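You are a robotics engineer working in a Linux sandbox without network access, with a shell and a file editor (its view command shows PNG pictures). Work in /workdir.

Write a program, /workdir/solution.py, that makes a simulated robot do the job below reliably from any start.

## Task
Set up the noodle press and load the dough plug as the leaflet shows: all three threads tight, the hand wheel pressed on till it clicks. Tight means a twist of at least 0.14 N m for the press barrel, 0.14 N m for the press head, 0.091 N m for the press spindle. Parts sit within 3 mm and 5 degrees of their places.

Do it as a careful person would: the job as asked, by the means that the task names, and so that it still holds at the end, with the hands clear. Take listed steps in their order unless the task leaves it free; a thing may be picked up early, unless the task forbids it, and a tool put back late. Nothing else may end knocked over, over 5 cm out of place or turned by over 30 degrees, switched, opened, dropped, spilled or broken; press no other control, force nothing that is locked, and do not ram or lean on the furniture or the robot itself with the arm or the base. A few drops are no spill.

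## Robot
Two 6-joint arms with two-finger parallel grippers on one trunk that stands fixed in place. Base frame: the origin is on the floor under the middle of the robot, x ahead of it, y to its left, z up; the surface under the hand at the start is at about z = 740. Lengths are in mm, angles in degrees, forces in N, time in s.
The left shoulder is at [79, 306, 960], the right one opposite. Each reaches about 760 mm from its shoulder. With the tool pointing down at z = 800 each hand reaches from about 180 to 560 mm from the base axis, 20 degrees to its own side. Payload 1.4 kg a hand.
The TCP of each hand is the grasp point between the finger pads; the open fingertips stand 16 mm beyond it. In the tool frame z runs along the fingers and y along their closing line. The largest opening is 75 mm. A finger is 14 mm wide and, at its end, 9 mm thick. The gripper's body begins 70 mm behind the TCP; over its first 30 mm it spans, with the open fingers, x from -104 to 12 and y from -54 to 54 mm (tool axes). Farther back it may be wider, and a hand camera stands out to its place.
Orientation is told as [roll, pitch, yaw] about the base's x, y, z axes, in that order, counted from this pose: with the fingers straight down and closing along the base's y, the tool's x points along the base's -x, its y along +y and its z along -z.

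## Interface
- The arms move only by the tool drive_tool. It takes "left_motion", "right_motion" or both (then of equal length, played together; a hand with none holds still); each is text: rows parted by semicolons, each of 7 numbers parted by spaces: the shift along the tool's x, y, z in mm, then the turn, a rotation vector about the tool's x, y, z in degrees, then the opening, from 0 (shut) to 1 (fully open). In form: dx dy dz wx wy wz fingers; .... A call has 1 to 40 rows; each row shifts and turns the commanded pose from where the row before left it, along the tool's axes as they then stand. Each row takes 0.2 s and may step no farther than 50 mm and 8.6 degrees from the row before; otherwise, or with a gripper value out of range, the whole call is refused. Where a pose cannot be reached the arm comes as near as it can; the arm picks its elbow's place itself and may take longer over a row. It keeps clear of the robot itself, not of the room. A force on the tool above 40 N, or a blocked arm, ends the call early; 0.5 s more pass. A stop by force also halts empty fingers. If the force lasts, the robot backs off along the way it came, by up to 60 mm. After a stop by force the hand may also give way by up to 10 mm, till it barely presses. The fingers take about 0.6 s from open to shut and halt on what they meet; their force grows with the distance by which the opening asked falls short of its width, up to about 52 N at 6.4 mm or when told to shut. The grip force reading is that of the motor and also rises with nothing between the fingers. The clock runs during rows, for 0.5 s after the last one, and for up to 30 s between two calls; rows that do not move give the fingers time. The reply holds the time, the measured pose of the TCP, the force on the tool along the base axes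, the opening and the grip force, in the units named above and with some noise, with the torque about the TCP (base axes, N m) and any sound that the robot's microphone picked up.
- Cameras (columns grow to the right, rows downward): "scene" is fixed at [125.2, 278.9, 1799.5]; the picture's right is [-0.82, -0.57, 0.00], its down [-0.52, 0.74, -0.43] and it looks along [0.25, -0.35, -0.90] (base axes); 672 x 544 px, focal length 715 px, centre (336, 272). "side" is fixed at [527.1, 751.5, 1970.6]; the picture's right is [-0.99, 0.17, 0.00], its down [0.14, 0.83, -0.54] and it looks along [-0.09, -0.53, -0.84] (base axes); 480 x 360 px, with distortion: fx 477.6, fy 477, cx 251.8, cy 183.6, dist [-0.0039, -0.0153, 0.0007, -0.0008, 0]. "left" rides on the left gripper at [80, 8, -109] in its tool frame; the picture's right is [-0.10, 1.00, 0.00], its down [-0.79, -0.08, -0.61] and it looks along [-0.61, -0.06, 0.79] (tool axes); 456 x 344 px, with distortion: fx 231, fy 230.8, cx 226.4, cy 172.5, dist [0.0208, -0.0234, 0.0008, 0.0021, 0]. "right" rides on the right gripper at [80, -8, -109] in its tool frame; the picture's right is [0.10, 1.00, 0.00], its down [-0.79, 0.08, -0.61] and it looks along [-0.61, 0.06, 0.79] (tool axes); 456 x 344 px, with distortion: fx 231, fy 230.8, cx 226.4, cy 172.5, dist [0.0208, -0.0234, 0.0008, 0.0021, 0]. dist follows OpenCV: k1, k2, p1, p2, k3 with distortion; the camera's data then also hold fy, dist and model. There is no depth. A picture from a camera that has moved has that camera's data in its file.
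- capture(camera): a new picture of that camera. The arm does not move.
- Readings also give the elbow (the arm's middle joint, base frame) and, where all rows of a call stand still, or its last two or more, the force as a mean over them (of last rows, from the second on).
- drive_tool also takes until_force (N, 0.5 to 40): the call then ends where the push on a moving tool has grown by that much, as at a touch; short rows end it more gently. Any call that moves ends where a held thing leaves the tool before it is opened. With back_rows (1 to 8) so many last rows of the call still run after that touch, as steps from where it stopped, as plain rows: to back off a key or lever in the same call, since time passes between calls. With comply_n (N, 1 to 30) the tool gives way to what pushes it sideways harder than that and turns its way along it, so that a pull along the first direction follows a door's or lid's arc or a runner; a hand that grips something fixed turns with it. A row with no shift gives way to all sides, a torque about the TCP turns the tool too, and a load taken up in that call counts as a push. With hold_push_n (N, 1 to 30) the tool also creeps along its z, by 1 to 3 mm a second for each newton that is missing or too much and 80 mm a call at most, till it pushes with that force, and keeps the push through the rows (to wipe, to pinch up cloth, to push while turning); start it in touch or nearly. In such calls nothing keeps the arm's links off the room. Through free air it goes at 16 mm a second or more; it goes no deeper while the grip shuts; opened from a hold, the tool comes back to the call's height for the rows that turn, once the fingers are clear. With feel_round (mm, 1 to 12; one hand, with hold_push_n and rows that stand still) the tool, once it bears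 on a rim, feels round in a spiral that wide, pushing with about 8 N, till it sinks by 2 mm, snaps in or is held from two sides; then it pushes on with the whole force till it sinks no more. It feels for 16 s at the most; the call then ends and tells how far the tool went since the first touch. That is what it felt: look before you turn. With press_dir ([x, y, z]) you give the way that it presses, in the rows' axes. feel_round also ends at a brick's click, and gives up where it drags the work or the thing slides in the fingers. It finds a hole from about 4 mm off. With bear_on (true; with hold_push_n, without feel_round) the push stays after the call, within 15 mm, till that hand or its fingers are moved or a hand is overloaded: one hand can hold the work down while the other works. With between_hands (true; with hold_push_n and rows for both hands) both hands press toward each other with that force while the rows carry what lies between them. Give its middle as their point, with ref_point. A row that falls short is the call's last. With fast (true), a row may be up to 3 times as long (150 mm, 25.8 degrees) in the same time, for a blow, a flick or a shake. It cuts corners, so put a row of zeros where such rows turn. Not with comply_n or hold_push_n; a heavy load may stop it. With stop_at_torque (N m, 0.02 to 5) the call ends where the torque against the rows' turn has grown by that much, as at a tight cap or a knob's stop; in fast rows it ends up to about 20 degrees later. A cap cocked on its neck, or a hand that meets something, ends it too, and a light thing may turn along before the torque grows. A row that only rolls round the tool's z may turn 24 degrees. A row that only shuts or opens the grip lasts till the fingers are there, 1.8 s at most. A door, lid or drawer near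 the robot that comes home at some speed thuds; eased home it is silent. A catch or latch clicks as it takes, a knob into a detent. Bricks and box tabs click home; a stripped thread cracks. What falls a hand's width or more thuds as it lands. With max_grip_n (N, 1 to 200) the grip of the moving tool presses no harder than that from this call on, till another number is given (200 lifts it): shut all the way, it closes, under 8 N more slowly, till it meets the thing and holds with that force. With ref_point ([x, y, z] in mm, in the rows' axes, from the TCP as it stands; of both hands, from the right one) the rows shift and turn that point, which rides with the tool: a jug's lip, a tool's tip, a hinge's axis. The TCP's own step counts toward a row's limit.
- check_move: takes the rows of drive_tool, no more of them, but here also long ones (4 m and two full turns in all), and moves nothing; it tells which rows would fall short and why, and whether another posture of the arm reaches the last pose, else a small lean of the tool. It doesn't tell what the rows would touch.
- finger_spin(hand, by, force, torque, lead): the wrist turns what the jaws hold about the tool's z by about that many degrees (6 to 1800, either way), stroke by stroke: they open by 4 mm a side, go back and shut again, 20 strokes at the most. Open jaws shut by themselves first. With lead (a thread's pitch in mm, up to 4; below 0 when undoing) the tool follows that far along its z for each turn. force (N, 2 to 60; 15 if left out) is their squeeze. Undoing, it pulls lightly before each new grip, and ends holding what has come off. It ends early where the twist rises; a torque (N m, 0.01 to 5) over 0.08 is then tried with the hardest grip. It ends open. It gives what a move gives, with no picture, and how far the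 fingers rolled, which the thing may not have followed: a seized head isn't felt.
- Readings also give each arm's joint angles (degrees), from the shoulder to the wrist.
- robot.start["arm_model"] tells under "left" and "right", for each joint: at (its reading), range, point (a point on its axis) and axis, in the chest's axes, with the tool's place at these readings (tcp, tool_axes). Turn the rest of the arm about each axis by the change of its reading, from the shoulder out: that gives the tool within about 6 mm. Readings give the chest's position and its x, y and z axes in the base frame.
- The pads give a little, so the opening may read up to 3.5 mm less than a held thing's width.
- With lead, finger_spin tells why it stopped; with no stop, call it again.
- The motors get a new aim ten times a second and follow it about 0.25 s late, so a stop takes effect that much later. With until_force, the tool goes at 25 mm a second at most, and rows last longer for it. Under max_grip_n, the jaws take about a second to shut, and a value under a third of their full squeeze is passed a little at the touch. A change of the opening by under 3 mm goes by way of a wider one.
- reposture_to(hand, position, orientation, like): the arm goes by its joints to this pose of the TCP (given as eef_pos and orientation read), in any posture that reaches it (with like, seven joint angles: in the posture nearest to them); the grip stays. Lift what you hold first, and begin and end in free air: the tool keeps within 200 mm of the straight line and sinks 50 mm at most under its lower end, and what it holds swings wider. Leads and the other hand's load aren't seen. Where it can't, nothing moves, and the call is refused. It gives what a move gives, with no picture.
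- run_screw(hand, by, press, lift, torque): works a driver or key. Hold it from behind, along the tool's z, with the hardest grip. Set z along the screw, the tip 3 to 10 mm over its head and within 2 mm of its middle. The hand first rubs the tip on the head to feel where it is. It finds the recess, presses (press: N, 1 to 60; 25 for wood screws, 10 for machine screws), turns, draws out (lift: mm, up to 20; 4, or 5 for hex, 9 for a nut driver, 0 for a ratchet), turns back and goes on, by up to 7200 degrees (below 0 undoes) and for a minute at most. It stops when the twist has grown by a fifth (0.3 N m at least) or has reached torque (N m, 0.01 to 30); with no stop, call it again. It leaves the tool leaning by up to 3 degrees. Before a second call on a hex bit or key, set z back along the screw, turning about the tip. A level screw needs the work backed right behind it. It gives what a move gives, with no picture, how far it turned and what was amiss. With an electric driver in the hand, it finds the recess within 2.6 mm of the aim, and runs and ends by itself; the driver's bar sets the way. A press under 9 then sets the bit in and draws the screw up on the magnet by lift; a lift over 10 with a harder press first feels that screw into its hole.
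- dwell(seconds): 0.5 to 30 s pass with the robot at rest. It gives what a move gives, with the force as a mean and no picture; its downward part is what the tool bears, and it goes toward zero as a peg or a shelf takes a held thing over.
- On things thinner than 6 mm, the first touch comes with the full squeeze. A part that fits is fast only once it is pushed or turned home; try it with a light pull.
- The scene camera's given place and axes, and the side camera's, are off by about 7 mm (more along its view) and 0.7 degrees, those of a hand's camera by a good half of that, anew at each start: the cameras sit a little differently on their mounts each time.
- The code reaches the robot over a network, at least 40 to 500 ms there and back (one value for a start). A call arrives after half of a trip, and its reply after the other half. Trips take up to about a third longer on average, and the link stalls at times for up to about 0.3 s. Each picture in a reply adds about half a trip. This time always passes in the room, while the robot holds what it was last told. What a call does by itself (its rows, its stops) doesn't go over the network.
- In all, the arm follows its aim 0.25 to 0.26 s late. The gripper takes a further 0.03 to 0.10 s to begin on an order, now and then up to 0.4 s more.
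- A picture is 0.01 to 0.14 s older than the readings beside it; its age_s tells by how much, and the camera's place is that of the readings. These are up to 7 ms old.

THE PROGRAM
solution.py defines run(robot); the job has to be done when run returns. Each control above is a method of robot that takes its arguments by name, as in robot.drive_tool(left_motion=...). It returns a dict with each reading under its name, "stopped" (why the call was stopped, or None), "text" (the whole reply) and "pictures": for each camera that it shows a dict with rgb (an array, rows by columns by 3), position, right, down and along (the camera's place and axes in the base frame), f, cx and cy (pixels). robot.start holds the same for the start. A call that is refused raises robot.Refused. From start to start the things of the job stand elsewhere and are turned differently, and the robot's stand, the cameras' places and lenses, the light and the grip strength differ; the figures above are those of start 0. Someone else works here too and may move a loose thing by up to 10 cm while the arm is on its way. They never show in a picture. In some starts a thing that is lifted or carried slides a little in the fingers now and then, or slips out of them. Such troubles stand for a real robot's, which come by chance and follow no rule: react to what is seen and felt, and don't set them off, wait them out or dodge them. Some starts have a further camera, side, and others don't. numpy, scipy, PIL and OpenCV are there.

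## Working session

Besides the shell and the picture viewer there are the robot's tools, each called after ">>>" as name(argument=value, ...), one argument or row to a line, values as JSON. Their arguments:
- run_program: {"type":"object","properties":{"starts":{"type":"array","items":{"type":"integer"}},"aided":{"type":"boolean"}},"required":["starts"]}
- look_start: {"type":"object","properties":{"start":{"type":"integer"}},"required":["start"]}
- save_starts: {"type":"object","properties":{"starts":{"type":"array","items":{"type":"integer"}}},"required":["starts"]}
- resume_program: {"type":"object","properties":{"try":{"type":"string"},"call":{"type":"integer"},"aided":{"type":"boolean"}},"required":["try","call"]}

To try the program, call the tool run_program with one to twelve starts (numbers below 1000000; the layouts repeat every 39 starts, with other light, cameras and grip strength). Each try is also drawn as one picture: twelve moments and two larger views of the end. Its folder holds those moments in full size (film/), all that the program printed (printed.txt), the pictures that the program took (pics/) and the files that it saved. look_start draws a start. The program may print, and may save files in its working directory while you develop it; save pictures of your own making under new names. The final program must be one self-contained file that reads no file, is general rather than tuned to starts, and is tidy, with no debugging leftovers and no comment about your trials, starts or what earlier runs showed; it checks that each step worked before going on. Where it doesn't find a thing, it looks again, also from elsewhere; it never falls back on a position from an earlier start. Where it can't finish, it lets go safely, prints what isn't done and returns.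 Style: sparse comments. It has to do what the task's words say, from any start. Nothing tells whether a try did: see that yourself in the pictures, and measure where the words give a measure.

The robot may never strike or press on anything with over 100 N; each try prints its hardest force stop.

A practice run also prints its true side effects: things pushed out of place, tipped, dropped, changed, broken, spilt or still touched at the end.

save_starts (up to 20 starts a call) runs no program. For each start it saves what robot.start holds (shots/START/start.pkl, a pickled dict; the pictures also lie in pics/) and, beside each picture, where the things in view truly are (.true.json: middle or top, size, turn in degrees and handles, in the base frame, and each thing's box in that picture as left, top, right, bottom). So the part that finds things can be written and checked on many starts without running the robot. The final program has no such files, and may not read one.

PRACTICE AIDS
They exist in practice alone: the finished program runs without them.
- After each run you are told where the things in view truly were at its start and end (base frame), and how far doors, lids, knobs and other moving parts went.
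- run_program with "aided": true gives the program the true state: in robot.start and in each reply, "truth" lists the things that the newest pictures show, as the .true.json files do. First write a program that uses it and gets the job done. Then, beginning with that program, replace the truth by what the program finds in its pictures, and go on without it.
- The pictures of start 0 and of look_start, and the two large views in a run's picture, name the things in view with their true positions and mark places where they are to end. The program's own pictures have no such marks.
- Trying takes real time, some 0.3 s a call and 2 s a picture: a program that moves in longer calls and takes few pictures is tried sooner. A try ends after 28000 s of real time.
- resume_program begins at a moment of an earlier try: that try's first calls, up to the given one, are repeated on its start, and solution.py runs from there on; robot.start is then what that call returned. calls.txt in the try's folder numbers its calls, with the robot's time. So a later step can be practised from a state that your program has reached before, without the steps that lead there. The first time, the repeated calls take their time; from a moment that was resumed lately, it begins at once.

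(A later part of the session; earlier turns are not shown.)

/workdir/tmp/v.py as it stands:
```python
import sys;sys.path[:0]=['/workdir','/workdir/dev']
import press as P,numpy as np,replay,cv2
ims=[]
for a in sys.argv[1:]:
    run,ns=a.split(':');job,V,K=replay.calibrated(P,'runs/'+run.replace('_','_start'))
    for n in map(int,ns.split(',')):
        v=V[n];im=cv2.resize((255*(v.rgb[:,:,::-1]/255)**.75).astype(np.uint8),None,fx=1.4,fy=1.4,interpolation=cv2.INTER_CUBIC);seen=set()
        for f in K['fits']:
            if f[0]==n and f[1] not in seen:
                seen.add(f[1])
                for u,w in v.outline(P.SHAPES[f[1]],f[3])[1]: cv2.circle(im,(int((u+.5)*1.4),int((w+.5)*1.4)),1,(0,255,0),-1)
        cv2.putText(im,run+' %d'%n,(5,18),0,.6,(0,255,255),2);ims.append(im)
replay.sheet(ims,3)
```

>>> run_program(
  starts=[9,14,15,18,22,3,5,20,21,23,25,33],
  aided=true,
)

```text
start 9: the program ran to its end; ended at 1203 s after 573 calls; force stops 0; side effects: none; picture: runs/035_start9/film.png
truly, at the start (base frame, mm): press foot middle [443.0, -120.0, 756.0], turned -95.0 degrees; noodle dish middle [472.0, 63.0, 754.0], turned 144.0 degrees; press leg middle [601.0, 179.0, 790.0], turned -93.0 degrees; press leg middle [598.0, 129.0, 790.0], turned -93.0 degrees; press leg middle [595.0, 79.0, 790.0], turned -93.0 degrees; press cradle middle [501.0, 312.0, 748.0], turned 147.0 degrees; noodle die middle [399.0, -306.0, 749.0], turned -149.0 degrees; dough plug middle [447.0, -564.0, 760.0], turned 146.0 degrees; piston middle [653.0, -421.0, 755.0], turned -116.0 degrees; press barrel middle [528.0, -378.0, 778.0], turned 96.0 degrees; press head middle [606.0, -187.0, 757.0], turned 22.0 degrees; press spindle middle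 [615.0, -41.0, 767.0], turned 4.0 degrees; hand wheel middle [578.0, -284.0, 753.0], turned 34.0 degrees; chilli paste pot middle [394.0, 455.0, 753.0], turned -90.0 degrees; pot cap middle [484.0, 455.0, 745.0], turned -90.0 degrees; steamed leaf parcel middle [389.0, 583.0, 753.0], turned -93.0 degrees
truly, at the end (base frame, mm): press foot middle [444.0, -120.0, 756.0], turned -95.0 degrees; noodle dish middle [442.0, -121.0, 768.0], turned 139.0 degrees; press leg middle [415.0, -60.0, 798.0], turned -132.0 degrees; press leg middle [406.0, -174.0, 799.0], turned -144.0 degrees; press leg middle [509.0, -125.0, 798.0], turned -137.0 degrees; press cradle middle [434.0, -134.0, 837.0], turned 145.0 degrees; noodle die middle [443.0, -120.0, 846.0], turned -134.0 degrees; dough plug middle [441.0, -121.0, 875.0], turned -172.0 degrees; piston middle [443.0, -120.0, 910.0], turned -74.0 degrees; press barrel middle [443.0, -120.0, 876.0], turned 132.0 degrees; press head middle [443.0, -120.0, 923.0], turned 67.0 degrees; press spindle middle [443.0, -120.0, 954.0], turned 84.0 degrees; hand wheel middle [443.0, -120.0, 984.0], turned 58.0 degrees; chilli paste pot middle [394.0, 455.0, 753.0], turned -90.0 degrees; dough saucer middle [451.0, -494.0, 747.0], turned -112.0 degrees; steamed leaf parcel middle [389.0, 583.0, 753.0], turned -93.0 degrees
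cpu 144 calls 574

start 14: the program ran to its end; ended at 1277 s after 570 calls; force stops 0; side effects: none; picture: runs/035_start14/film.png
truly, at the start (base frame, mm): press foot middle [393.0, -55.0, 756.0], turned -10.0 degrees; noodle dish middle [268.0, 167.0, 754.0], turned -51.0 degrees; press leg middle [421.0, 245.0, 790.0], turned -80.0 degrees; press leg middle [429.0, 196.0, 790.0], turned -80.0 degrees; press leg middle [438.0, 146.0, 790.0], turned -80.0 degrees; press cradle middle [258.0, 323.0, 748.0], turned 11.0 degrees; noodle die middle [221.0, -83.0, 749.0], turned -70.0 degrees; dough plug middle [490.0, -338.0, 760.0], turned 29.0 degrees; piston middle [285.0, -331.0, 755.0], turned -14.0 degrees; press barrel middle [257.0, -240.0, 778.0], turned -174.0 degrees; press head middle [364.0, -334.0, 757.0], turned -177.0 degrees; press spindle middle [434.0, 318.0, 767.0], turned 68.0 degrees; hand wheel middle [387.0, -221.0, 753.0], turned -89.0 degrees; chilli paste pot middle [244.0, 505.0, 753.0], turned -90.0 degrees; pot cap middle [334.0, 505.0, 745.0], turned -90.0 degrees; thumb nut middle [439.0, 510.0, 748.0], turned -90.0 degrees
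truly, at the end (base frame, mm): press foot middle [393.0, -55.0, 756.0], turned -10.0 degrees; noodle dish middle [392.0, -56.0, 768.0], turned 178.0 degrees; press leg middle [405.0, 10.0, 799.0], turned -112.0 degrees; press leg middle [332.0, -78.0, 798.0], turned -51.0 degrees; press leg middle [444.0, -97.0, 798.0], turned -127.0 degrees; press cradle middle [396.0, -39.0, 837.0], turned -10.0 degrees; noodle die middle [393.0, -55.0, 846.0], turned 0.0 degrees; dough plug middle [391.0, -56.0, 875.0], turned 64.0 degrees; piston middle [393.0, -55.0, 910.0], turned 48.0 degrees; press barrel middle [393.0, -55.0, 876.0], turned 176.0 degrees; press head middle [394.0, -55.0, 923.0], turned -90.0 degrees; press spindle middle [394.0, -55.0, 954.0], turned 59.0 degrees; hand wheel middle [394.0, -55.0, 984.0], turned -54.0 degrees; dough saucer middle [264.0, -430.0, 747.0], turned -90.0 degrees; chilli paste pot middle [244.0, 505.0, 753.0], turned -90.0 degrees; pot cap middle [334.0, 505.0, 745.0], turned -90.0 degrees
cpu 155 calls 571

start 15: the program ran to its end; ended at 1308 s after 608 calls; force stops 0; side effects: none; picture: runs/035_start15/film.png
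truly, at the start (base frame, mm): press foot middle [418.0, -74.0, 756.0], turned -90.0 degrees; noodle dish middle [381.0, 127.0, 754.0], turned 34.0 degrees; press leg middle [556.0, 300.0, 790.0], turned -92.0 degrees; press leg middle [554.0, 250.0, 790.0], turned -92.0 degrees; press leg middle [553.0, 200.0, 790.0], turned -92.0 degrees; press cradle middle [399.0, 311.0, 748.0], turned -137.0 degrees; noodle die middle [499.0, -329.0, 749.0], turned 168.0 degrees; dough plug middle [294.0, -501.0, 760.0], turned -82.0 degrees; piston middle [526.0, -438.0, 755.0], turned 69.0 degrees; press barrel middle [485.0, -232.0, 778.0], turned 172.0 degrees; press head middle [630.0, -336.0, 757.0], turned 92.0 degrees; press spindle middle [627.0, 330.0, 767.0], turned 85.0 degrees; hand wheel middle [584.0, -214.0, 753.0], turned 141.0 degrees; chilli paste pot middle [344.0, 505.0, 753.0], turned -90.0 degrees; pot cap middle [434.0, 505.0, 745.0], turned -90.0 degrees; dough saucer middle [364.0, -430.0, 747.0], turned -90.0 degrees
truly, at the end (base frame, mm): press foot middle [418.0, -74.0, 756.0], turned -90.0 degrees; noodle dish middle [416.0, -74.0, 768.0], turned 20.0 degrees; press leg middle [385.0, -16.0, 799.0], turned -142.0 degrees; press leg middle [385.0, -131.0, 798.0], turned -138.0 degrees; press leg middle [484.0, -74.0, 798.0], turned -134.0 degrees; press cradle middle [410.0, -88.0, 837.0], turned 150.0 degrees; dough plug middle [417.0, -73.0, 875.0], turned -87.0 degrees; piston middle [417.0, -73.0, 910.0], turned 119.0 degrees; press barrel middle [418.0, -74.0, 876.0], turned -151.0 degrees; press head middle [418.0, -74.0, 923.0], turned 162.0 degrees; press spindle middle [418.0, -74.0, 954.0], turned 29.0 degrees; hand wheel middle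 [418.0, -74.0, 984.0], turned -176.0 degrees; dough saucer middle [364.0, -430.0, 747.0], turned -90.0 degrees; chilli paste pot middle [344.0, 505.0, 753.0], turned -90.0 degrees; pot cap middle [434.0, 505.0, 745.0], turned -90.0 degrees; steamed leaf parcel middle [339.0, 633.0, 753.0], turned -93.0 degrees
cpu 143 calls 609

start 18: the program ran to its end; ended at 1661 s after 852 calls; force stops 0; side effects: none; picture: runs/035_start18/film.png
truly, at the start (base frame, mm): press foot middle [523.0, 21.0, 756.0], turned -92.0 degrees; noodle dish middle [488.0, 183.0, 754.0], turned 107.0 degrees; press leg middle [639.0, 301.0, 790.0], turned -106.0 degrees; press leg middle [626.0, 253.0, 790.0], turned -106.0 degrees; press leg middle [612.0, 205.0, 790.0], turned -106.0 degrees; press cradle middle [463.0, 337.0, 748.0], turned 163.0 degrees; noodle die middle [364.0, -122.0, 749.0], turned 7.0 degrees; dough plug middle [678.0, -347.0, 760.0], turned 113.0 degrees; piston middle [380.0, -224.0, 755.0], turned 106.0 degrees; press barrel middle [520.0, -172.0, 778.0], turned -173.0 degrees; press head middle [464.0, -254.0, 757.0], turned -79.0 degrees; press spindle middle [619.0, 405.0, 767.0], turned 143.0 degrees; hand wheel middle [582.0, -305.0, 753.0], turned 99.0 degrees; chilli paste pot middle [394.0, 555.0, 753.0], turned -90.0 degrees; pot cap middle [484.0, 555.0, 745.0], turned -90.0 degrees; steamed leaf parcel middle [389.0, 683.0, 753.0], turned -93.0 degrees
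truly, at the end (base frame, mm): press foot middle [523.0, 21.0, 756.0], turned -92.0 degrees; noodle dish middle [521.0, 21.0, 768.0], turned 94.0 degrees; press leg middle [491.0, 79.0, 798.0], turned -133.0 degrees; press leg middle [488.0, -35.0, 798.0], turned -138.0 degrees; press leg middle [589.0, 19.0, 798.0], turned -135.0 degrees; press cradle middle [514.0, 7.0, 837.0], turned 148.0 degrees; noodle die middle [523.0, 21.0, 846.0], turned 34.0 degrees; dough plug middle [520.0, 20.0, 875.0], turned 145.0 degrees; piston middle [522.0, 22.0, 910.0], turned 139.0 degrees; press barrel middle [522.0, 21.0, 876.0], turned -118.0 degrees; press head middle [522.0, 22.0, 923.0], turned -7.0 degrees; press spindle middle [522.0, 22.0, 954.0], turned 137.0 degrees; hand wheel middle [522.0, 22.0, 984.0], turned 52.0 degrees; dough saucer middle [414.0, -380.0, 747.0], turned -90.0 degrees; chilli paste pot middle [394.0, 555.0, 753.0], turned -90.0 degrees; pot cap middle [484.0, 555.0, 745.0], turned -90.0 degrees
Trying again, as the wheel cannot be brought to its place.
cpu 177 calls 853

start 22: the program ran to its end; ended at 1326 s after 526 calls; force stops 0; side effects: none; picture: runs/035_start22/film.png
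truly, at the start (base frame, mm): press foot middle [272.0, -82.0, 756.0], turned -80.0 degrees; noodle dish middle [538.0, 249.0, 754.0], turned 70.0 degrees; press leg middle [386.0, 297.0, 790.0], turned -86.0 degrees; press leg middle [390.0, 247.0, 790.0], turned -86.0 degrees; press leg middle [394.0, 198.0, 790.0], turned -86.0 degrees; press cradle middle [239.0, 267.0, 748.0], turned 8.0 degrees; noodle die middle [443.0, -37.0, 749.0], turned 53.0 degrees; dough plug middle [306.0, -343.0, 760.0], turned 2.0 degrees; piston middle [176.0, -251.0, 755.0], turned 91.0 degrees; press barrel middle [424.0, -134.0, 778.0], turned 80.0 degrees; press head middle [433.0, -394.0, 757.0], turned -89.0 degrees; press spindle middle [399.0, 69.0, 767.0], turned 122.0 degrees; hand wheel middle [393.0, -291.0, 753.0], turned -81.0 degrees; pin rack middle [392.0, 223.0, 753.0], turned -86.0 degrees; leaflet middle [588.0, -50.0, 873.0], turned -90.0 degrees; dough saucer middle [214.0, -430.0, 747.0], turned -90.0 degrees
truly, at the end (base frame, mm): press foot middle [272.0, -82.0, 756.0], turned -81.0 degrees; noodle dish middle [273.0, -81.0, 768.0], turned 1.0 degrees; press leg middle [230.0, -31.0, 798.0], turned -130.0 degrees; press leg middle [337.0, -71.0, 798.0], turned -141.0 degrees; press leg middle [249.0, -144.0, 798.0], turned -152.0 degrees; press cradle middle [262.0, -70.0, 837.0], turned 39.0 degrees; noodle die middle [272.0, -82.0, 846.0], turned 50.0 degrees; dough plug middle [273.0, -83.0, 875.0], turned 56.0 degrees; piston middle [272.0, -83.0, 910.0], turned 55.0 degrees; press barrel middle [272.0, -82.0, 875.0], turned 129.0 degrees; press head middle [272.0, -82.0, 923.0], turned -49.0 degrees; press spindle middle [272.0, -82.0,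 954.0], turned 129.0 degrees; hand wheel middle [272.0, -82.0, 984.0], turned -49.0 degrees; dough saucer middle [214.0, -430.0, 747.0], turned -90.0 degrees; pot cap middle [284.0, 505.0, 745.0], turned -90.0 degrees; chilli paste pot middle [194.0, 505.0, 753.0], turned -90.0 degrees
cpu 136 calls 527

start 3: the program ran to its end; ended at 1275 s after 592 calls; force stops 0; side effects: none; picture: runs/035_start3/film.png
truly, at the start (base frame, mm): press foot middle [300.0, -40.0, 756.0], turned 88.0 degrees; noodle dish middle [294.0, 192.0, 754.0], turned 100.0 degrees; press leg middle [470.0, 243.0, 790.0], turned -99.0 degrees; press leg middle [462.0, 194.0, 790.0], turned -99.0 degrees; press leg middle [454.0, 145.0, 790.0], turned -99.0 degrees; press cradle middle [295.0, 343.0, 748.0], turned 20.0 degrees; noodle die middle [448.0, 25.0, 749.0], turned 106.0 degrees; dough plug middle [381.0, -448.0, 760.0], turned -166.0 degrees; piston middle [356.0, -297.0, 755.0], turned -99.0 degrees; press barrel middle [473.0, -350.0, 778.0], turned -48.0 degrees; press head middle [452.0, -129.0, 757.0], turned 126.0 degrees; press spindle middle [351.0, 97.0, 767.0], turned 127.0 degrees; hand wheel middle [324.0, -179.0, 753.0], turned 81.0 degrees; pin rack middle [458.0, 169.0, 753.0], turned -99.0 degrees; dough saucer middle [264.0, -430.0, 747.0], turned -90.0 degrees; leaflet middle [616.0, -20.0, 873.0], turned -90.0 degrees
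truly, at the end (base frame, mm): press foot middle [300.0, -40.0, 756.0], turned 88.0 degrees; noodle dish middle [300.0, -38.0, 768.0], turned 53.0 degrees; press leg middle [234.0, -38.0, 799.0], turned -156.0 degrees; press leg middle [335.0, 16.0, 798.0], turned -160.0 degrees; press leg middle [331.0, -98.0, 798.0], turned -158.0 degrees; press cradle middle [309.0, -26.0, 837.0], turned -32.0 degrees; noodle die middle [299.0, -40.0, 846.0], turned 120.0 degrees; dough plug middle [301.0, -41.0, 875.0], turned -117.0 degrees; piston middle [299.0, -41.0, 910.0], turned -50.0 degrees; press barrel middle [300.0, -40.0, 876.0], turned 2.0 degrees; press head middle [300.0, -40.0, 923.0], turned 156.0 degrees; press spindle middle [300.0, -40.0, 954.0], turned -164.0 degrees; hand wheel middle [300.0, -40.0, 984.0], turned 136.0 degrees; dough saucer middle [264.0, -430.0, 747.0], turned -90.0 degrees; chilli paste pot middle [244.0, 505.0, 753.0], turned -90.0 degrees; pot cap middle [334.0, 505.0, 745.0], turned -90.0 degrees
Trying again, as the dish does not sit right.
cpu 164 calls 593

start 5: the program ran to its end; ended at 1382 s after 618 calls; force stops 0; side effects: none; picture: runs/035_start5/film.png
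truly, at the start (base frame, mm): press foot middle [354.0, 15.0, 756.0], turned -91.0 degrees; noodle dish middle [293.0, 185.0, 754.0], turned -109.0 degrees; press leg middle [521.0, 278.0, 790.0], turned -92.0 degrees; press leg middle [520.0, 228.0, 790.0], turned -92.0 degrees; press leg middle [518.0, 178.0, 790.0], turned -92.0 degrees; press cradle middle [334.0, 350.0, 748.0], turned 132.0 degrees; noodle die middle [454.0, -335.0, 749.0], turned 26.0 degrees; dough plug middle [443.0, -223.0, 760.0], turned -62.0 degrees; piston middle [535.0, 57.0, 755.0], turned 0.0 degrees; press barrel middle [391.0, -137.0, 778.0], turned -8.0 degrees; press head middle [501.0, -103.0, 757.0], turned -67.0 degrees; press spindle middle [546.0, 387.0, 767.0], turned 59.0 degrees; hand wheel middle [401.0, 166.0, 753.0], turned 164.0 degrees; chilli paste pot middle [294.0, 605.0, 753.0], turned -90.0 degrees; pot cap middle [384.0, 605.0, 745.0], turned -90.0 degrees; dough saucer middle [314.0, -330.0, 747.0], turned -90.0 degrees
truly, at the end (base frame, mm): press foot middle [354.0, 15.0, 756.0], turned -91.0 degrees; noodle dish middle [353.0, 13.0, 768.0], turned -115.0 degrees; press leg middle [322.0, 73.0, 798.0], turned -126.0 degrees; press leg middle [320.0, -42.0, 798.0], turned -118.0 degrees; press leg middle [420.0, 14.0, 798.0], turned -135.0 degrees; press cradle middle [346.0, 30.0, 837.0], turned 29.0 degrees; piston middle [353.0, 15.0, 910.0], turned 0.0 degrees; press barrel middle [354.0, 15.0, 876.0], turned 31.0 degrees; press head middle [354.0, 15.0, 923.0], turned 3.0 degrees; press spindle middle [354.0, 15.0, 954.0], turned 63.0 degrees; hand wheel middle [354.0, 15.0, 984.0], turned 162.0 degrees; dough saucer middle [314.0, -330.0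, 747.0], turned -90.0 degrees; chilli paste pot middle [294.0, 605.0, 753.0], turned -90.0 degrees; pot cap middle [384.0, 605.0, 745.0], turned -90.0 degrees; thumb nut middle [489.0, 610.0, 748.0], turned -90.0 degrees; pin rack middle [519.0, 203.0, 753.0], turned -92.0 degrees
Trying again, as the dish does not sit right.
Trying again, as the right arm stopped in row 11 (right hand): the held thing left the tool; the commanded pose is now the measured one.
cpu 165 calls 619

start 20: the program ran to its end; ended at 1367 s after 555 calls; force stops 0; side effects: none; picture: runs/035_start20/film.png
truly, at the start (base frame, mm): press foot middle [360.0, -71.0, 756.0], turned -98.0 degrees; noodle dish middle [380.0, 132.0, 754.0], turned 26.0 degrees; press leg middle [503.0, 237.0, 790.0], turned -93.0 degrees; press leg middle [500.0, 187.0, 790.0], turned -93.0 degrees; press leg middle [498.0, 137.0, 790.0], turned -93.0 degrees; press cradle middle [356.0, 283.0, 748.0], turned -89.0 degrees; noodle die middle [500.0, 6.0, 749.0], turned 83.0 degrees; dough plug middle [426.0, -390.0, 760.0], turned 76.0 degrees; piston middle [420.0, -301.0, 755.0], turned -15.0 degrees; press barrel middle [324.0, -233.0, 778.0], turned 37.0 degrees; press head middle [322.0, -327.0, 757.0], turned -19.0 degrees; press spindle middle [572.0, 230.0, 767.0], turned -81.0 degrees; hand wheel middle [473.0, -223.0, 753.0], turned 112.0 degrees; chilli paste pot middle [294.0, 505.0, 753.0], turned -90.0 degrees; pot cap middle [384.0, 505.0, 745.0], turned -90.0 degrees; steamed leaf parcel middle [289.0, 633.0, 753.0], turned -93.0 degrees
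truly, at the end (base frame, mm): press foot middle [360.0, -71.0, 756.0], turned -98.0 degrees; noodle dish middle [358.0, -70.0, 768.0], turned -3.0 degrees; press leg middle [334.0, -9.0, 798.0], turned -138.0 degrees; press leg middle [319.0, -123.0, 798.0], turned -136.0 degrees; press leg middle [425.0, -79.0, 798.0], turned -132.0 degrees; press cradle middle [376.0, -73.0, 837.0], turned -98.0 degrees; noodle die middle [359.0, -70.0, 846.0], turned 84.0 degrees; dough plug middle [358.0, -71.0, 875.0], turned 130.0 degrees; piston middle [359.0, -71.0, 910.0], turned 18.0 degrees; press barrel middle [360.0, -70.0, 876.0], turned 39.0 degrees; press head middle [360.0, -70.0, 923.0], turned -5.0 degrees; press spindle middle [360.0, -70.0, 954.0], turned -79.0 degrees; hand wheel middle [360.0, -70.0, 984.0], turned 125.0 degrees; dough saucer middle [314.0, -430.0, 747.0], turned -90.0 degrees; pot cap middle [384.0, 505.0, 745.0], turned -90.0 degrees; thumb nut middle [489.0, 575.0, 748.0], turned -90.0 degrees
cpu 144 calls 556

start 21: the program ran to its end; ended at 1245 s after 562 calls; force stops 0; side effects: none; picture: runs/035_start21/film.png
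truly, at the start (base frame, mm): press foot middle [392.0, -105.0, 756.0], turned -3.0 degrees; noodle dish middle [385.0, 81.0, 754.0], turned 9.0 degrees; press leg middle [569.0, 263.0, 790.0], turned -97.0 degrees; press leg middle [564.0, 213.0, 790.0], turned -97.0 degrees; press leg middle [558.0, 164.0, 790.0], turned -97.0 degrees; press cradle middle [403.0, 308.0, 748.0], turned 42.0 degrees; noodle die middle [348.0, -365.0, 749.0], turned -63.0 degrees; dough plug middle [284.0, -489.0, 760.0], turned 95.0 degrees; piston middle [599.0, -439.0, 755.0], turned 89.0 degrees; press barrel middle [534.0, -46.0, 778.0], turned -112.0 degrees; press head middle [520.0, -375.0, 757.0], turned 167.0 degrees; press spindle middle [541.0, 28.0, 767.0], turned -47.0 degrees; hand wheel middle [462.0, -260.0, 753.0], turned -109.0 degrees; chilli paste pot middle [344.0, 455.0, 753.0], turned -90.0 degrees; pot cap middle [434.0, 455.0, 745.0], turned -90.0 degrees; steamed leaf parcel middle [339.0, 583.0, 753.0], turned -93.0 degrees
truly, at the end (base frame, mm): press foot middle [392.0, -105.0, 756.0], turned -3.0 degrees; noodle dish middle [393.0, -104.0, 768.0], turned -64.0 degrees; press leg middle [397.0, -39.0, 799.0], turned -134.0 degrees; press leg middle [335.0, -135.0, 799.0], turned -152.0 degrees; press leg middle [449.0, -140.0, 799.0], turned -135.0 degrees; press cradle middle [395.0, -88.0, 837.0], turned -3.0 degrees; noodle die middle [394.0, -104.0, 846.0], turned -16.0 degrees; dough plug middle [394.0, -106.0, 875.0], turned 131.0 degrees; piston middle [393.0, -105.0, 910.0], turned 130.0 degrees; press barrel middle [394.0, -104.0, 876.0], turned -86.0 degrees; press head middle [394.0, -104.0, 923.0], turned -103.0 degrees; press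 spindle middle [394.0, -105.0, 954.0], turned 40.0 degrees; hand wheel middle [394.0, -105.0, 984.0], turned -65.0 degrees; chilli paste pot middle [344.0, 455.0, 753.0], turned -90.0 degrees; dough saucer middle [364.0, -480.0, 747.0], turned -90.0 degrees; steamed leaf parcel middle [339.0, 583.0, 753.0], turned -93.0 degrees
cpu 148 calls 563

start 23: the program ran to its end; ended at 1347 s after 656 calls; force stops 0; side effects: none; picture: runs/035_start23/film.png
truly, at the start (base frame, mm): press foot middle [270.0, -3.0, 756.0], turned -90.0 degrees; noodle dish middle [291.0, 196.0, 754.0], turned 168.0 degrees; press leg middle [420.0, 250.0, 790.0], turned -83.0 degrees; press leg middle [426.0, 201.0, 790.0], turned -83.0 degrees; press leg middle [432.0, 151.0, 790.0], turned -83.0 degrees; press cradle middle [304.0, 412.0, 748.0], turned 132.0 degrees; noodle die middle [452.0, -177.0, 749.0], turned 48.0 degrees; dough plug middle [381.0, -358.0, 760.0], turned 145.0 degrees; piston middle [212.0, -269.0, 755.0], turned 139.0 degrees; press barrel middle [230.0, -185.0, 778.0], turned -117.0 degrees; press head middle [325.0, -241.0, 757.0], turned -157.0 degrees; press spindle middle [519.0, 302.0, 767.0], turned -165.0 degrees; hand wheel middle [470.0, -29.0, 753.0], turned 174.0 degrees; pin rack middle [429.0, 176.0, 753.0], turned -83.0 degrees; dough saucer middle [264.0, -380.0, 747.0], turned -90.0 degrees; leaflet middle [629.0, 25.0, 873.0], turned -88.0 degrees
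truly, at the end (base frame, mm): press foot middle [270.0, -3.0, 756.0], turned -90.0 degrees; noodle dish middle [270.0, -2.0, 768.0], turned 150.0 degrees; press leg middle [237.0, 54.0, 798.0], turned -136.0 degrees; press leg middle [237.0, -60.0, 798.0], turned -93.0 degrees; press leg middle [336.0, -3.0, 799.0], turned -85.0 degrees; press cradle middle [262.0, 11.0, 837.0], turned 30.0 degrees; noodle die middle [270.0, -3.0, 846.0], turned 87.0 degrees; dough plug middle [271.0, -3.0, 875.0], turned -147.0 degrees; piston middle [270.0, -3.0, 910.0], turned -62.0 degrees; press barrel middle [270.0, -3.0, 876.0], turned -77.0 degrees; press head middle [270.0, -3.0, 923.0], turned -109.0 degrees; press spindle middle [270.0, -3.0, 954.0], turned -177.0 degrees; hand wheel middle [270.0, -4.0, 984.0], turned 157.0 degrees; dough saucer middle [264.0, -380.0, 747.0], turned -90.0 degrees; chilli paste pot middle [244.0, 555.0, 753.0], turned -90.0 degrees; pot cap middle [334.0, 555.0, 745.0], turned -90.0 degrees
cpu 157 calls 657

start 25: the program ran to its end; ended at 2773 s after 993 calls; force stops 0; side effects: none; picture: runs/035_start25/film.png
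truly, at the start (base frame, mm): press foot middle [394.0, -226.0, 756.0], turned 78.0 degrees; noodle dish middle [389.0, -25.0, 754.0], turned 163.0 degrees; press leg middle [549.0, 143.0, 790.0], turned -85.0 degrees; press leg middle [553.0, 93.0, 790.0], turned -85.0 degrees; press leg middle [557.0, 43.0, 790.0], turned -85.0 degrees; press cradle middle [391.0, 167.0, 748.0], turned 78.0 degrees; noodle die middle [336.0, -433.0, 749.0], turned -153.0 degrees; dough plug middle [417.0, -612.0, 760.0], turned 137.0 degrees; piston middle [553.0, -405.0, 755.0], turned -171.0 degrees; press barrel middle [466.0, -395.0, 778.0], turned 142.0 degrees; press head middle [580.0, -488.0, 757.0], turned 67.0 degrees; press spindle middle [752.0, 139.0, 767.0], turned -99.0 degrees; hand wheel middle [550.0, -263.0, 753.0], turned -157.0 degrees; chilli paste pot middle [344.0, 405.0, 753.0], turned -90.0 degrees; pot cap middle [434.0, 405.0, 745.0], turned -90.0 degrees; steamed leaf parcel middle [339.0, 533.0, 753.0], turned -93.0 degrees
truly, at the end (base frame, mm): press foot middle [394.0, -226.0, 756.0], turned 78.0 degrees; noodle dish middle [393.0, -227.0, 768.0], turned 90.0 degrees; press leg middle [330.0, -212.0, 799.0], turned -120.0 degrees; press leg middle [439.0, -178.0, 799.0], turned -116.0 degrees; press leg middle [414.0, -289.0, 798.0], turned -103.0 degrees; press cradle middle [378.0, -223.0, 837.0], turned 77.0 degrees; noodle die middle [395.0, -227.0, 846.0], turned -146.0 degrees; dough plug middle [394.0, -227.0, 875.0], turned 155.0 degrees; piston middle [394.0, -226.0, 910.0], turned -143.0 degrees; press barrel middle [394.0, -226.0, 876.0], turned 168.0 degrees; press head middle [395.0, -226.0, 923.0], turned 115.0 degrees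; press spindle middle [752.0, 139.0, 767.0], turned -99.0 degrees; hand wheel middle [550.0, -263.0, 753.0], turned -157.0 degrees; chilli paste pot middle [344.0, 405.0, 753.0], turned -90.0 degrees; steamed leaf parcel middle [339.0, 533.0, 753.0], turned -93.0 degrees; pot cap middle [434.0, 405.0, 745.0], turned -90.0 degrees
Trying again, as the spindle could not be reached.
Trying again, as the spindle could not be reached.
Trying again, as the spindle could not be reached.
Trying again, as the spindle could not be reached.
Trying again, as the spindle could not be reached.
Trying again, as the spindle could not be reached.
Trying again, as the spindle could not be reached.
Trying again, as the spindle could not be reached.
Trying again, as the spindle could not be reached.
Trying again, as the spindle could not be reached.
Stopped, as the spindle could not be fitted. Not fitted: spindle, wheel.
cpu 863 calls 994

start 33: the program ran to its end; ended at 1407 s after 603 calls; force stops 0; side effects: none; picture: runs/035_start33/film.png
truly, at the start (base frame, mm): press foot middle [380.0, -11.0, 756.0], turned -97.0 degrees; noodle dish middle [358.0, 155.0, 754.0], turned 18.0 degrees; press leg middle [477.0, 361.0, 790.0], turned -94.0 degrees; press leg middle [473.0, 312.0, 790.0], turned -94.0 degrees; press leg middle [469.0, 262.0, 790.0], turned -94.0 degrees; press cradle middle [290.0, 378.0, 748.0], turned 66.0 degrees; noodle die middle [213.0, 142.0, 749.0], turned 46.0 degrees; dough plug middle [389.0, -307.0, 760.0], turned 17.0 degrees; piston middle [212.0, -32.0, 755.0], turned 3.0 degrees; press barrel middle [264.0, -192.0, 778.0], turned -171.0 degrees; press head middle [219.0, -108.0, 757.0], turned -92.0 degrees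; press spindle middle [404.0, 359.0, 767.0], turned 93.0 degrees; hand wheel middle [518.0, -231.0, 753.0], turned -50.0 degrees; pin rack middle [471.0, 287.0, 753.0], turned -94.0 degrees; dough saucer middle [264.0, -330.0, 747.0], turned -90.0 degrees; leaflet middle [638.0, 50.0, 873.0], turned -90.0 degrees
truly, at the end (base frame, mm): press foot middle [380.0, -11.0, 756.0], turned -97.0 degrees; noodle dish middle [380.0, -12.0, 768.0], turned 30.0 degrees; press leg middle [354.0, 50.0, 799.0], turned -147.0 degrees; press leg middle [341.0, -64.0, 798.0], turned -160.0 degrees; press leg middle [446.0, -18.0, 798.0], turned -131.0 degrees; press cradle middle [373.0, 5.0, 837.0], turned 23.0 degrees; noodle die middle [380.0, -11.0, 846.0], turned 130.0 degrees; piston middle [380.0, -11.0, 910.0], turned -79.0 degrees; press barrel middle [380.0, -11.0, 876.0], turned -177.0 degrees; press head middle [380.0, -11.0, 923.0], turned 13.0 degrees; press spindle middle [380.0, -11.0, 954.0], turned 98.0 degrees; hand wheel middle [380.0, -11.0, 984.0], turned -39.0 degrees; dough saucer middle [264.0, -330.0, 747.0], turned -90.0 degrees; chilli paste pot middle [244.0, 605.0, 753.0], turned -90.0 degrees; pin rack middle [471.0, 287.0, 753.0], turned -94.0 degrees; pot cap middle [334.0, 605.0, 745.0], turned -90.0 degrees
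cpu 160 calls 604
```

```bash
cd /workdir; for s in 9 14 15 18 22 3 5 20 21 23 33; do echo "--- $s"; grep -E '!!|TROUBLE' runs/035_start$s/trace.txt | cut -c1-170 | head -14; done; echo; grep -A14 '======== spindle' runs/035_start25/trace.txt | cut -c1-200; grep -E '^      spindle|leaflet' runs/035_start25/trace.txt
```

```text
--- 9
 362  744.2   close_in !! False
--- 14
 238  522.4   load q0.76/61 best0.86 of 81  !! slid d [0.7 0.1 2.4 10.7 -10.8 -0.0] [393.3 -56.0 880.2] y49 l15.9 true[390 -52 880] t1 err[3.3 -4.0 0.2]
 240  527.2   load q0.86/61 best0.90 of 81  !! slid d [-1.2 -0.4 -2.3 -10.3 10.5 0.1] [393.0 -61.6 877.5] y69 l13.7 true[390 -56 873] t14 err[3.0 -5.6 4.5]
 362  802.5   load q0.76/94 best0.79 of 81  !! slid d [0.5 -0.2 -0.3 0.2 -1.1 -0.0] [396.2 -56.5 925.9] y63 l1.2 true[392 -55 927] t1 err[4.2 -1.5 -1.1]
 560 1252.4   load q0.86/70 best0.90 of 81  !! slid d [1.6 -1.0 -1.3 -0.4 -1.1 1.2] [397.7 -56.4 989.8] y68 l0.9 true[393 -56 990] t2 err[4.7 -0.4 -0.2]
--- 15
--- 18
 110  210.0   close_in !! False
 192  358.9   close_in !! False
 704 1366.8 look_for !! wheel
 706 1370.5   close_in !! False
 708 1374.9 look_for !! wheel
 710 1379.3   close_in !! False
 723 1399.8   load q0.68/89 best0.75 of 81  !! slid d [5.1 3.8 0.4 4.2 -5.1 -2.2] [591.0 -304.6 772.0] y36 l6.7 true[580 -303 770] t1 err[11.0 -1.6 2.0]
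 726 1410.5   load q0.73/88 best0.76 of 81  !! slid d [2.7 1.7 -1.0 0.1 -0.9 -5.2] [538.4 21.1 1000.1] y-5 l0.6 true[522 19 995] t7 err[16.4 2.1 5.1]
 730 1418.6   load q0.72/99 best0.78 of 81  !! slid d [-15.2 -13.8 3.2 2.0 -2.6 3.6] [520.3 6.4 993.8] y4 l3.0 true[519 20 984] t8 err[1.3 -13.6 9.8]
 730 1418.6 line_up TROUBLE the wheel cannot be brought to its place
 730 1418.6 put TROUBLE the wheel cannot be brought to its place
 730 1418.6 transfer TROUBLE the wheel cannot be brought to its place
 730 1418.6 recover !! wheel true[519 20 984] t8 err[1.3 -13.6 9.8]
 731 1423.5 put !! halt [377.2 -122.6 740.0] y0 l0.0
--- 22
 355  862.9   load q0.85/61 best0.87 of 81  !! slid d [0.1 -0.1 0.4 -0.1 -0.4 -0.1] [254.1 -75.6 924.8] y-34 l0.5 true[274 -83 924] t0 err[-19.9 7.4 0.8]
--- 3
 111  229.5 check TROUBLE the dish does not sit right
 111  229.5 recover !! dish true[303 -38 752] t4 err[-12.9 -5.3 3.3]
 111  229.5 look_for !! foot
 262  538.9   close_in !! False
 403  849.1   load q0.75/87 best0.78 of 81  !! slid d [-1.6 -0.1 -0.1 0.3 5.6 0.0] [288.0 -48.4 924.3] y50 l5.6 true[299 -43 926] t1 err[-11.0 -5.4 -1.7]
 406  856.3   load q0.79/86 best0.82 of 81  !! slid d [1.6 0.1 -0.1 0.5 -5.1 0.0] [289.6 -45.4 924.1] y50 l5.2 true[298 -42 925] t5 err[-8.4 -3.4 -0.9]
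--- 5
  72  163.9   close_in !! False
 108  235.4 check TROUBLE the dish does not sit right
 108  235.4 recover !! dish true[351 18 751] t5 err[-16.6 -1.4 4.3]
 108  235.4 look_for !! foot
 265  570.4     play 15 !!  row 11 (right hand): the held thing left the tool F[-7 1 -1] Mz-0.02 w14.3 z876.6 q5 -3 lag[0.0 0.0 0.0 0.0 0.0 0.0] true[451 -333 740] t0 err
 265  570.4 line_up TROUBLE the right arm stopped in row 11 (right hand): the held thing left the tool; the commanded pose is now the measured one
 265  570.4 put TROUBLE the right arm stopped in row 11 (right hand): the held thing left the tool; the commanded pose is now the measured one
 265  570.4 transfer TROUBLE the right arm stopped in row 11 (right hand): the held thing left the tool; the commanded pose is now the measured one
 265  570.4 recover !! die true[451 -333 740] t0 err[-13.5 -2.9 27.2]
 267  574.2 search !! die cpu99
 273  588.9   search !! True [435.8 -334.7 737.7] y0 l0.7 true[451 -333 740] t0 err[-15.2 -1.7 -2.3] cpu106
 274  591.3 look_for !! cradle
 292  632.7   load q0.86/61 best0.89 of 81  !! slid d [-1.0 0.0 1.3 -0.1 5.9 0.0] [344.1 11.8 883.3] y48 l6.1 true[359 12 884] t1 err[-14.9 -0.2 -0.7]
--- 20
--- 21
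--- 23
 336  652.6   load q0.87/60 best0.90 of 81  !! slid d [-1.3 -0.3 1.6 -1.6 5.3 0.0] [261.4 -1.3 855.9] y40 l5.5 true[270 -3 855] t0 err[-8.6 1.7 0.9]
--- 33
 245  542.5   load q0.86/62 best0.89 of 81  !! slid d [0.3 0.1 3.0 -10.1 -10.0 0.1] [361.7 1.8 856.9] y85 l14.3 true[380 -11 856] t0 err[-18.3 12.8 0.9]
 248  554.0   load q0.83/45 best0.88 of 81  !! slid d [-1.3 0.9 -1.5 14.4 14.4 -0.1] [359.8 -0.7 870.3] y-84 l18.8 true[377 -15 867] t13 err[-17.2 14.3 3.3]
 405  925.5 put !! halt [376.6 -298.0 740.0] y0 l0.0

 540 1146.8 fit_part ======== spindle cpu160
 540 1146.8 take_hold TROUBLE the spindle could not be reached
 540 1146.8 transfer TROUBLE the spindle could not be reached
 540 1146.8 recover !! spindle true[752 139 740] t0 err[-13.5 10.7 0.0]
 542 1150.2 look_for !! head
 544 1154.3   track head True q0.83/207 [383.9 -220.3 906.1] y117 l0.1 true[395 -226 906] t0 err[-11.1 5.7 0.1]
 544 1154.3 search !! spindle cpu160
 547 1162.0   suspects q0.66/124 best0.67 of 19 ['[738.0 150.1 740.3] y-0 l0.2', '[738.1 150.0 740.2] y-0 l0.2'] true[752 139 740] t0 err[-13.5 10.7 0.0]
 549 1171.9   suspects q0.39/120 best0.75 of 19 ['[740.6 149.8 740.0] y-0 l0.1', '[740.0 149.6 740.3] y-0 l0.1'] true[752 139 740] t0 err[-13.5 10.7 0.0]
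 552 1187.9   suspects q0.42/122 best0.80 of 19 ['[983.7 110.8 744.3] y-168 l75.1', '[932.3 102.5 751.8] y5 l88.7'] true[752 139 740] t0 err[-13.5 10.7 0.0]
 552 1187.9   examine  None
 552 1187.9   examine  None
 554 1198.7   suspects q0.49/123 best0.77 of 19 ['[741.4 147.1 740.1] y-0 l0.4', '[509.5 67.4 746.0] y-97 l75.6'] true[752 139 740] t0 err[-13.5 10.7 0.0]
 559 1218.6   suspects q0.35/114 best0.74 of 15 ['[740.7 149.6 740.3] y-0 l0.3'] true[752 139 740] t0 err[-13.5 10.7 0.0]
 559 1218.6   suspects q0.47/119 best0.71 of 16 ['[739.6 149.9 740.3] y-0 l0.1'] true[752 139 740] t0 err[-13.5 10.7 0.0]
 170  342.2   prepare cpu78 leaflet [627.0 -165.4 740.0] y3 l0.0 platform 149
      spindle [738.5 149.7 740.0] y-0 l0.0 true[752 139 740] t0 err[-13.5 10.7 0.0]
```

```bash
cd /workdir && for s in 3 5; do awk '/======== dish/{f=1} /======== leg/{f=0} f' runs/035_start$s/trace.txt | grep -vE 'track (cradle|spindle|rack|wheel|die|leg)' | cut -c1-170 | head -22; echo; done; awk '/======== wheel/{f=1} f' runs/035_start18/trace.txt | cut -c1-170 | head -32; python tmp/v.py 035_14:238,240 035_33:245 035_18:704,723,726
```

```text
  70  119.5 fit_part ======== dish cpu47
  72  154.0   track dish True q0.86/214 [283.4 185.0 739.1] y-0 l0.6 true[294 192 740] t0 err[-10.6 -7.0 -0.9]
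  76  160.1   track dish True q0.88/202 [283.2 185.2 739.2] y-0 l0.8 true[294 192 740] t0 err[-10.8 -6.8 -0.8]
  80  166.6   shut F[1 -0 2] Mz-0.02 w2.1 z768.0
  80  166.6   take_hold left tilt22 q[7 35 115 41 70 -23] left[-0.6 0.6 0.3 -0.3 0.1 0.4]
  82  169.0   load q0.88/171 best0.88 of 81   d [-3.6 -1.0 2.3 -2.6 5.8 -1.2] [278.2 183.7 774.5] y-1 l6.5 true[290 191 770] t6 err[-11.8 -7.3 4.5]
  82  169.0 put berth [289.1 -45.4 754.0] y58 l0.0
  85  177.8   load q0.89/170 best0.89 of 81   d [0.0 0.2 0.1 0.2 -0.3 -0.1] [291.1 -46.9 798.8] y-42 l0.8 true[304 -40 799] t1 err[-12.9 -6.9 -0.2]
  85  177.8   track foot True q0.84/402 [288.3 -44.9 740.1] y58 l0.3 true[300 -40 740] t0 err[-11.7 -4.9 0.1]
  92  191.6   load q0.87/170 best0.87 of 81   d [-0.0 -0.1 -0.1 -0.1 0.2 0.0] [288.7 -44.5 768.2] y-42 l0.0 true[300 -39 768] t1 err[-11.3 -5.5 0.2]
  92  191.6   track foot True q0.81/337 [289.8 -44.3 740.5] y58 l0.2 true[300 -40 740] t0 err[-10.2 -4.3 0.5]
  92  191.6   line_up (260, None) tilt18 q[45 58 59 68 73 -26] bias[-0.1 -0.9 0.4 0.2 -0.3 -0.1]
 100  211.2   feel_round r1.7 f2.5 F[-1 2 2] Mz-0.04 w2.1 z786.4 true[303 -37 757] t1 err[-11.9 -7.4 -1.0] 
 101  214.8   feel_round r2.4 f3.5 F[2 -2 3] Mz-0.03 w2.1 z785.9 true[303 -37 757] t1 err[-11.9 -7.7 -1.5] 
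 101  214.8   sink True off[1.3 -0.5 1.3] F[2 -2 3] Mz-0.03 w2.1 z785.9 true[303 -37 757] t1 err[-11.9 -7.7 -1.5]
 104  218.8 check 
 107  221.4   track foot True q0.89/197 best0.89 of 2 [288.9 -45.6 740.0] y58 l0.5 true[300 -40 740] t0 err[-11.1 -5.6 -0.0]
 109  224.7   track foot True q0.86/184 best0.86 of 9 [289.6 -45.0 739.7] y58 l0.0 true[300 -40 740] t0 err[-10.4 -5.0 -0.3]
 111  229.5   track foot True q0.87/225 best0.87 of 9 [289.8 -44.7 739.7] y58 l0.1 true[300 -40 740] t0 err[-10.2 -4.7 -0.3]
 111  229.5 check TROUBLE the dish does not sit right
 111  229.5 recover !! dish true[303 -38 752] t4 err[-12.9 -5.3 3.3]
 111  229.5 look_for !! foot

  70  129.3 fit_part ======== dish cpu48
  72  163.9   track dish True q0.22/199 best0.88 of 4 [337.7 237.9 738.8] y-0 l0.5 true[349 240 740] t0 err[-11.3 -2.1 -1.2]
  72  163.9   close_in !! False
  74  167.9   track dish True q0.89/210 [338.2 236.6 738.5] y0 l0.7 true[349 240 740] t0 err[-10.8 -3.4 -1.5]
  79  176.1   track dish True q0.90/193 [338.1 236.0 738.8] y0 l0.7 true[349 240 740] t0 err[-10.9 -4.0 -1.2]
  83  183.2   shut F[0 0 0] Mz-0.03 w4.3 z767.6
  83  183.2   take_hold left tilt22 q[-4 37 110 39 70 -19] left[1.0 0.8 0.2 -0.2 0.1 -0.1]
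  85  185.8   load q0.89/169 best0.90 of 81   d [-1.0 -3.0 1.7 -2.8 4.6 1.3] [335.5 233.2 773.1] y1 l5.6 true[348 238 768] t6 err[-12.5 -4.8 5.1]
  85  185.8 put berth [340.1 13.9 754.0] y118 l0.0
  88  195.2   load q0.90/166 best0.90 of 81   d [-0.2 0.7 0.5 0.3 -0.0 -0.3] [339.6 16.1 797.7] y8 l0.7 true[353 20 797] t2 err[-13.4 -3.9 0.7]
  88  195.2   track foot True q0.85/413 [338.7 13.1 740.5] y118 l0.3 true[354 15 740] t0 err[-15.3 -1.9 0.5]
  94  207.7   load q0.90/167 best0.90 of 81   d [-0.1 0.2 0.1 0.0 0.2 -0.1] [338.8 12.9 768.8] y8 l0.4 true[352 16 768] t1 err[-13.2 -3.1 0.8]
  94  207.7   track foot True q0.82/350 [339.5 14.0 741.2] y118 l0.2 true[354 15 740] t0 err[-14.5 -1.0 1.2]
  94  207.7   line_up (250, None) tilt19 q[31 33 106 28 75 26] bias[-0.2 -0.7 -0.1 0.0 -0.6 0.0]
  98  219.4   sink True off[-1.7 1.9 1.3] F[-1 1 3] Mz-0.03 w4.3 z785.7 true[351 19 756] t1 err[-13.4 -3.0 0.4]
 101  223.8 check 
 104  227.3   track foot True q0.90/189 best0.90 of 2 [339.6 13.1 739.7] y118 l0.1 true[354 15 740] t0 err[-14.4 -1.9 -0.3]
 106  230.5   track foot True q0.87/184 best0.87 of 2 [339.2 15.2 740.2] y118 l0.0 true[354 15 740] t0 err[-14.8 0.2 0.2]
 108  235.4   track foot True q0.86/232 best0.86 of 2 [340.4 14.6 739.5] y118 l0.1 true[354 15 740] t0 err[-13.6 -0.4 -0.5]
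 108  235.4 check TROUBLE the dish does not sit right
 108  235.4 recover !! dish true[351 18 751] t5 err[-16.6 -1.4 4.3]
 108  235.4 look_for !! foot

 696 1349.9 fit_part ======== wheel cpu138
 699 1359.4   track wheel True q0.65/110 best0.68 of 5 [595.0 -308.1 740.7] y38 l1.2 true[582 -305 740] t0 err[13.0 -3.1 0.7]
 704 1366.8   track wheel False q0.60/110 best0.67 of 5 [595.0 -308.1 740.7] y38 l1.2 true[582 -305 740] t0 err[13.0 -3.1 0.7]
 704 1366.8 look_for !! wheel
 706 1370.5   track wheel True q0.87/94 [596.5 -308.5 739.7] y39 l1.0 true[582 -305 740] t0 err[14.5 -3.5 -0.3]
 706 1370.5   close_in !! False
 708 1374.9   track wheel False q0.65/110 best0.67 of 5 [596.5 -308.5 739.7] y39 l1.0 true[582 -305 740] t0 err[14.5 -3.5 -0.3]
 708 1374.9 look_for !! wheel
 710 1379.3   track wheel True q0.87/94 [596.6 -310.5 739.6] y38 l0.9 true[582 -305 740] t0 err[14.6 -5.5 -0.4]
 710 1379.3   close_in !! False
 712 1384.0   track wheel True q0.66/110 best0.67 of 5 [594.4 -311.5 740.3] y39 l1.2 true[582 -305 740] t0 err[12.4 -6.5 0.3]
 717 1391.4   track wheel True q0.65/110 best0.65 of 4 [593.7 -312.1 740.6] y39 l2.4 true[582 -305 740] t0 err[11.7 -7.1 0.6]
 721 1397.4   shut F[-2 1 1] Mz-0.02 w52.4 z766.5
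 721 1397.4   take_hold right tilt48 q[-12 66 57 50 41 -79] left[-1.0 -0.4 -0.4 0.0 -0.0 -0.2]
 723 1399.8   load q0.68/89 best0.75 of 81  !! slid d [5.1 3.8 0.4 4.2 -5.1 -2.2] [591.0 -304.6 772.0] y36 l6.7 true[580 -303 770] t1 err[11.0 -1.6 2.0]
 723 1399.8 put berth [535.7 19.6 971.6] y-10 l0.0
 726 1410.5   load q0.73/88 best0.76 of 81  !! slid d [2.7 1.7 -1.0 0.1 -0.9 -5.2] [538.4 21.1 1000.1] y-5 l0.6 true[522 19 995] t7 err[16.4 2.1 5.1]
 726 1410.5   track spindle True q0.83/103 [536.2 20.0 927.7] y-10 l0.2 true[523 22 927] t0 err[13.2 -2.0 0.7]
 730 1418.6   load q0.72/99 best0.78 of 81  !! slid d [-15.2 -13.8 3.2 2.0 -2.6 3.6] [520.3 6.4 993.8] y4 l3.0 true[519 20 984] t8 err[1.3 -13.6 9.8]
 730 1418.6   track spindle True q0.84/85 [537.3 17.9 928.4] y-10 l0.3 true[523 22 927] t0 err[14.3 -4.1 1.4]
 730 1418.6 line_up TROUBLE the wheel cannot be brought to its place
 730 1418.6 put TROUBLE the wheel cannot be brought to its place
 730 1418.6 transfer TROUBLE the wheel cannot be brought to its place
 730 1418.6 recover !! wheel true[519 20 984] t8 err[1.3 -13.6 9.8]
 731 1423.5 put !! halt [377.2 -122.6 740.0] y0 l0.0
 733 1428.4   load q0.62/88 best0.74 of 81  !! slid d [-5.6 -4.1 4.3 -5.6 10.5 21.0] [368.5 -120.7 780.7] y10 l12.2 true[377 -109 765] t11 err[-8.5 -11.7 15.7]
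 738 1437.4   load q0.78/91 best0.80 of 81  !! slid d [-0.1 -0.0 1.0 0.5 -2.0 4.5] [377.4 -121.7 750.8] y-6 l2.1 true[387 -118 746] t1 err[-9.6 -3.7 4.8]
 741 1442.7   load q0.73/92 best0.78 of 81  !! slid d [7.0 1.0 -2.2 0.2 1.3 8.2] [384.4 -122.2 748.7] y-2 l1.2 true[388 -120 745] t1 err[-3.6 -2.2 3.7]
 744 1448.1   load q0.77/95 best0.78 of 81   d [-0.3 0.1 1.1 0.1 -2.5 0.0] [377.4 -121.9 751.7] y-10 l2.5 true[381 -122 748] t0 err[-3.6 0.1 3.7]
 748 1456.4   load q0.74/94 best0.76 of 81  !! slid d [-0.6 0.2 -0.3 -0.9 -0.7 -6.4] [375.9 -118.3 778.6] y23 l0.9 true[377 -107 773] t2 err[-1.1 -11.3 5.6]
 754 1466.9   load q0.65/94 best0.78 of 81  !! slid d [0.9 -0.0 -0.9 0.7 3.1 6.6] [377.9 -122.2 749.1] y36 l3.2 true[377 -110 744] t3 err[0.9 -12.2 5.1]
 758 1473.9   load q0.78/94 best0.79 of 81  !! slid d [-2.6 0.0 1.6 -0.1 -2.0 1.9] [374.5 -123.4 752.5] y32 l1.9 true[378 -113 748] t0 err[-3.5 -10.4 4.5]
```

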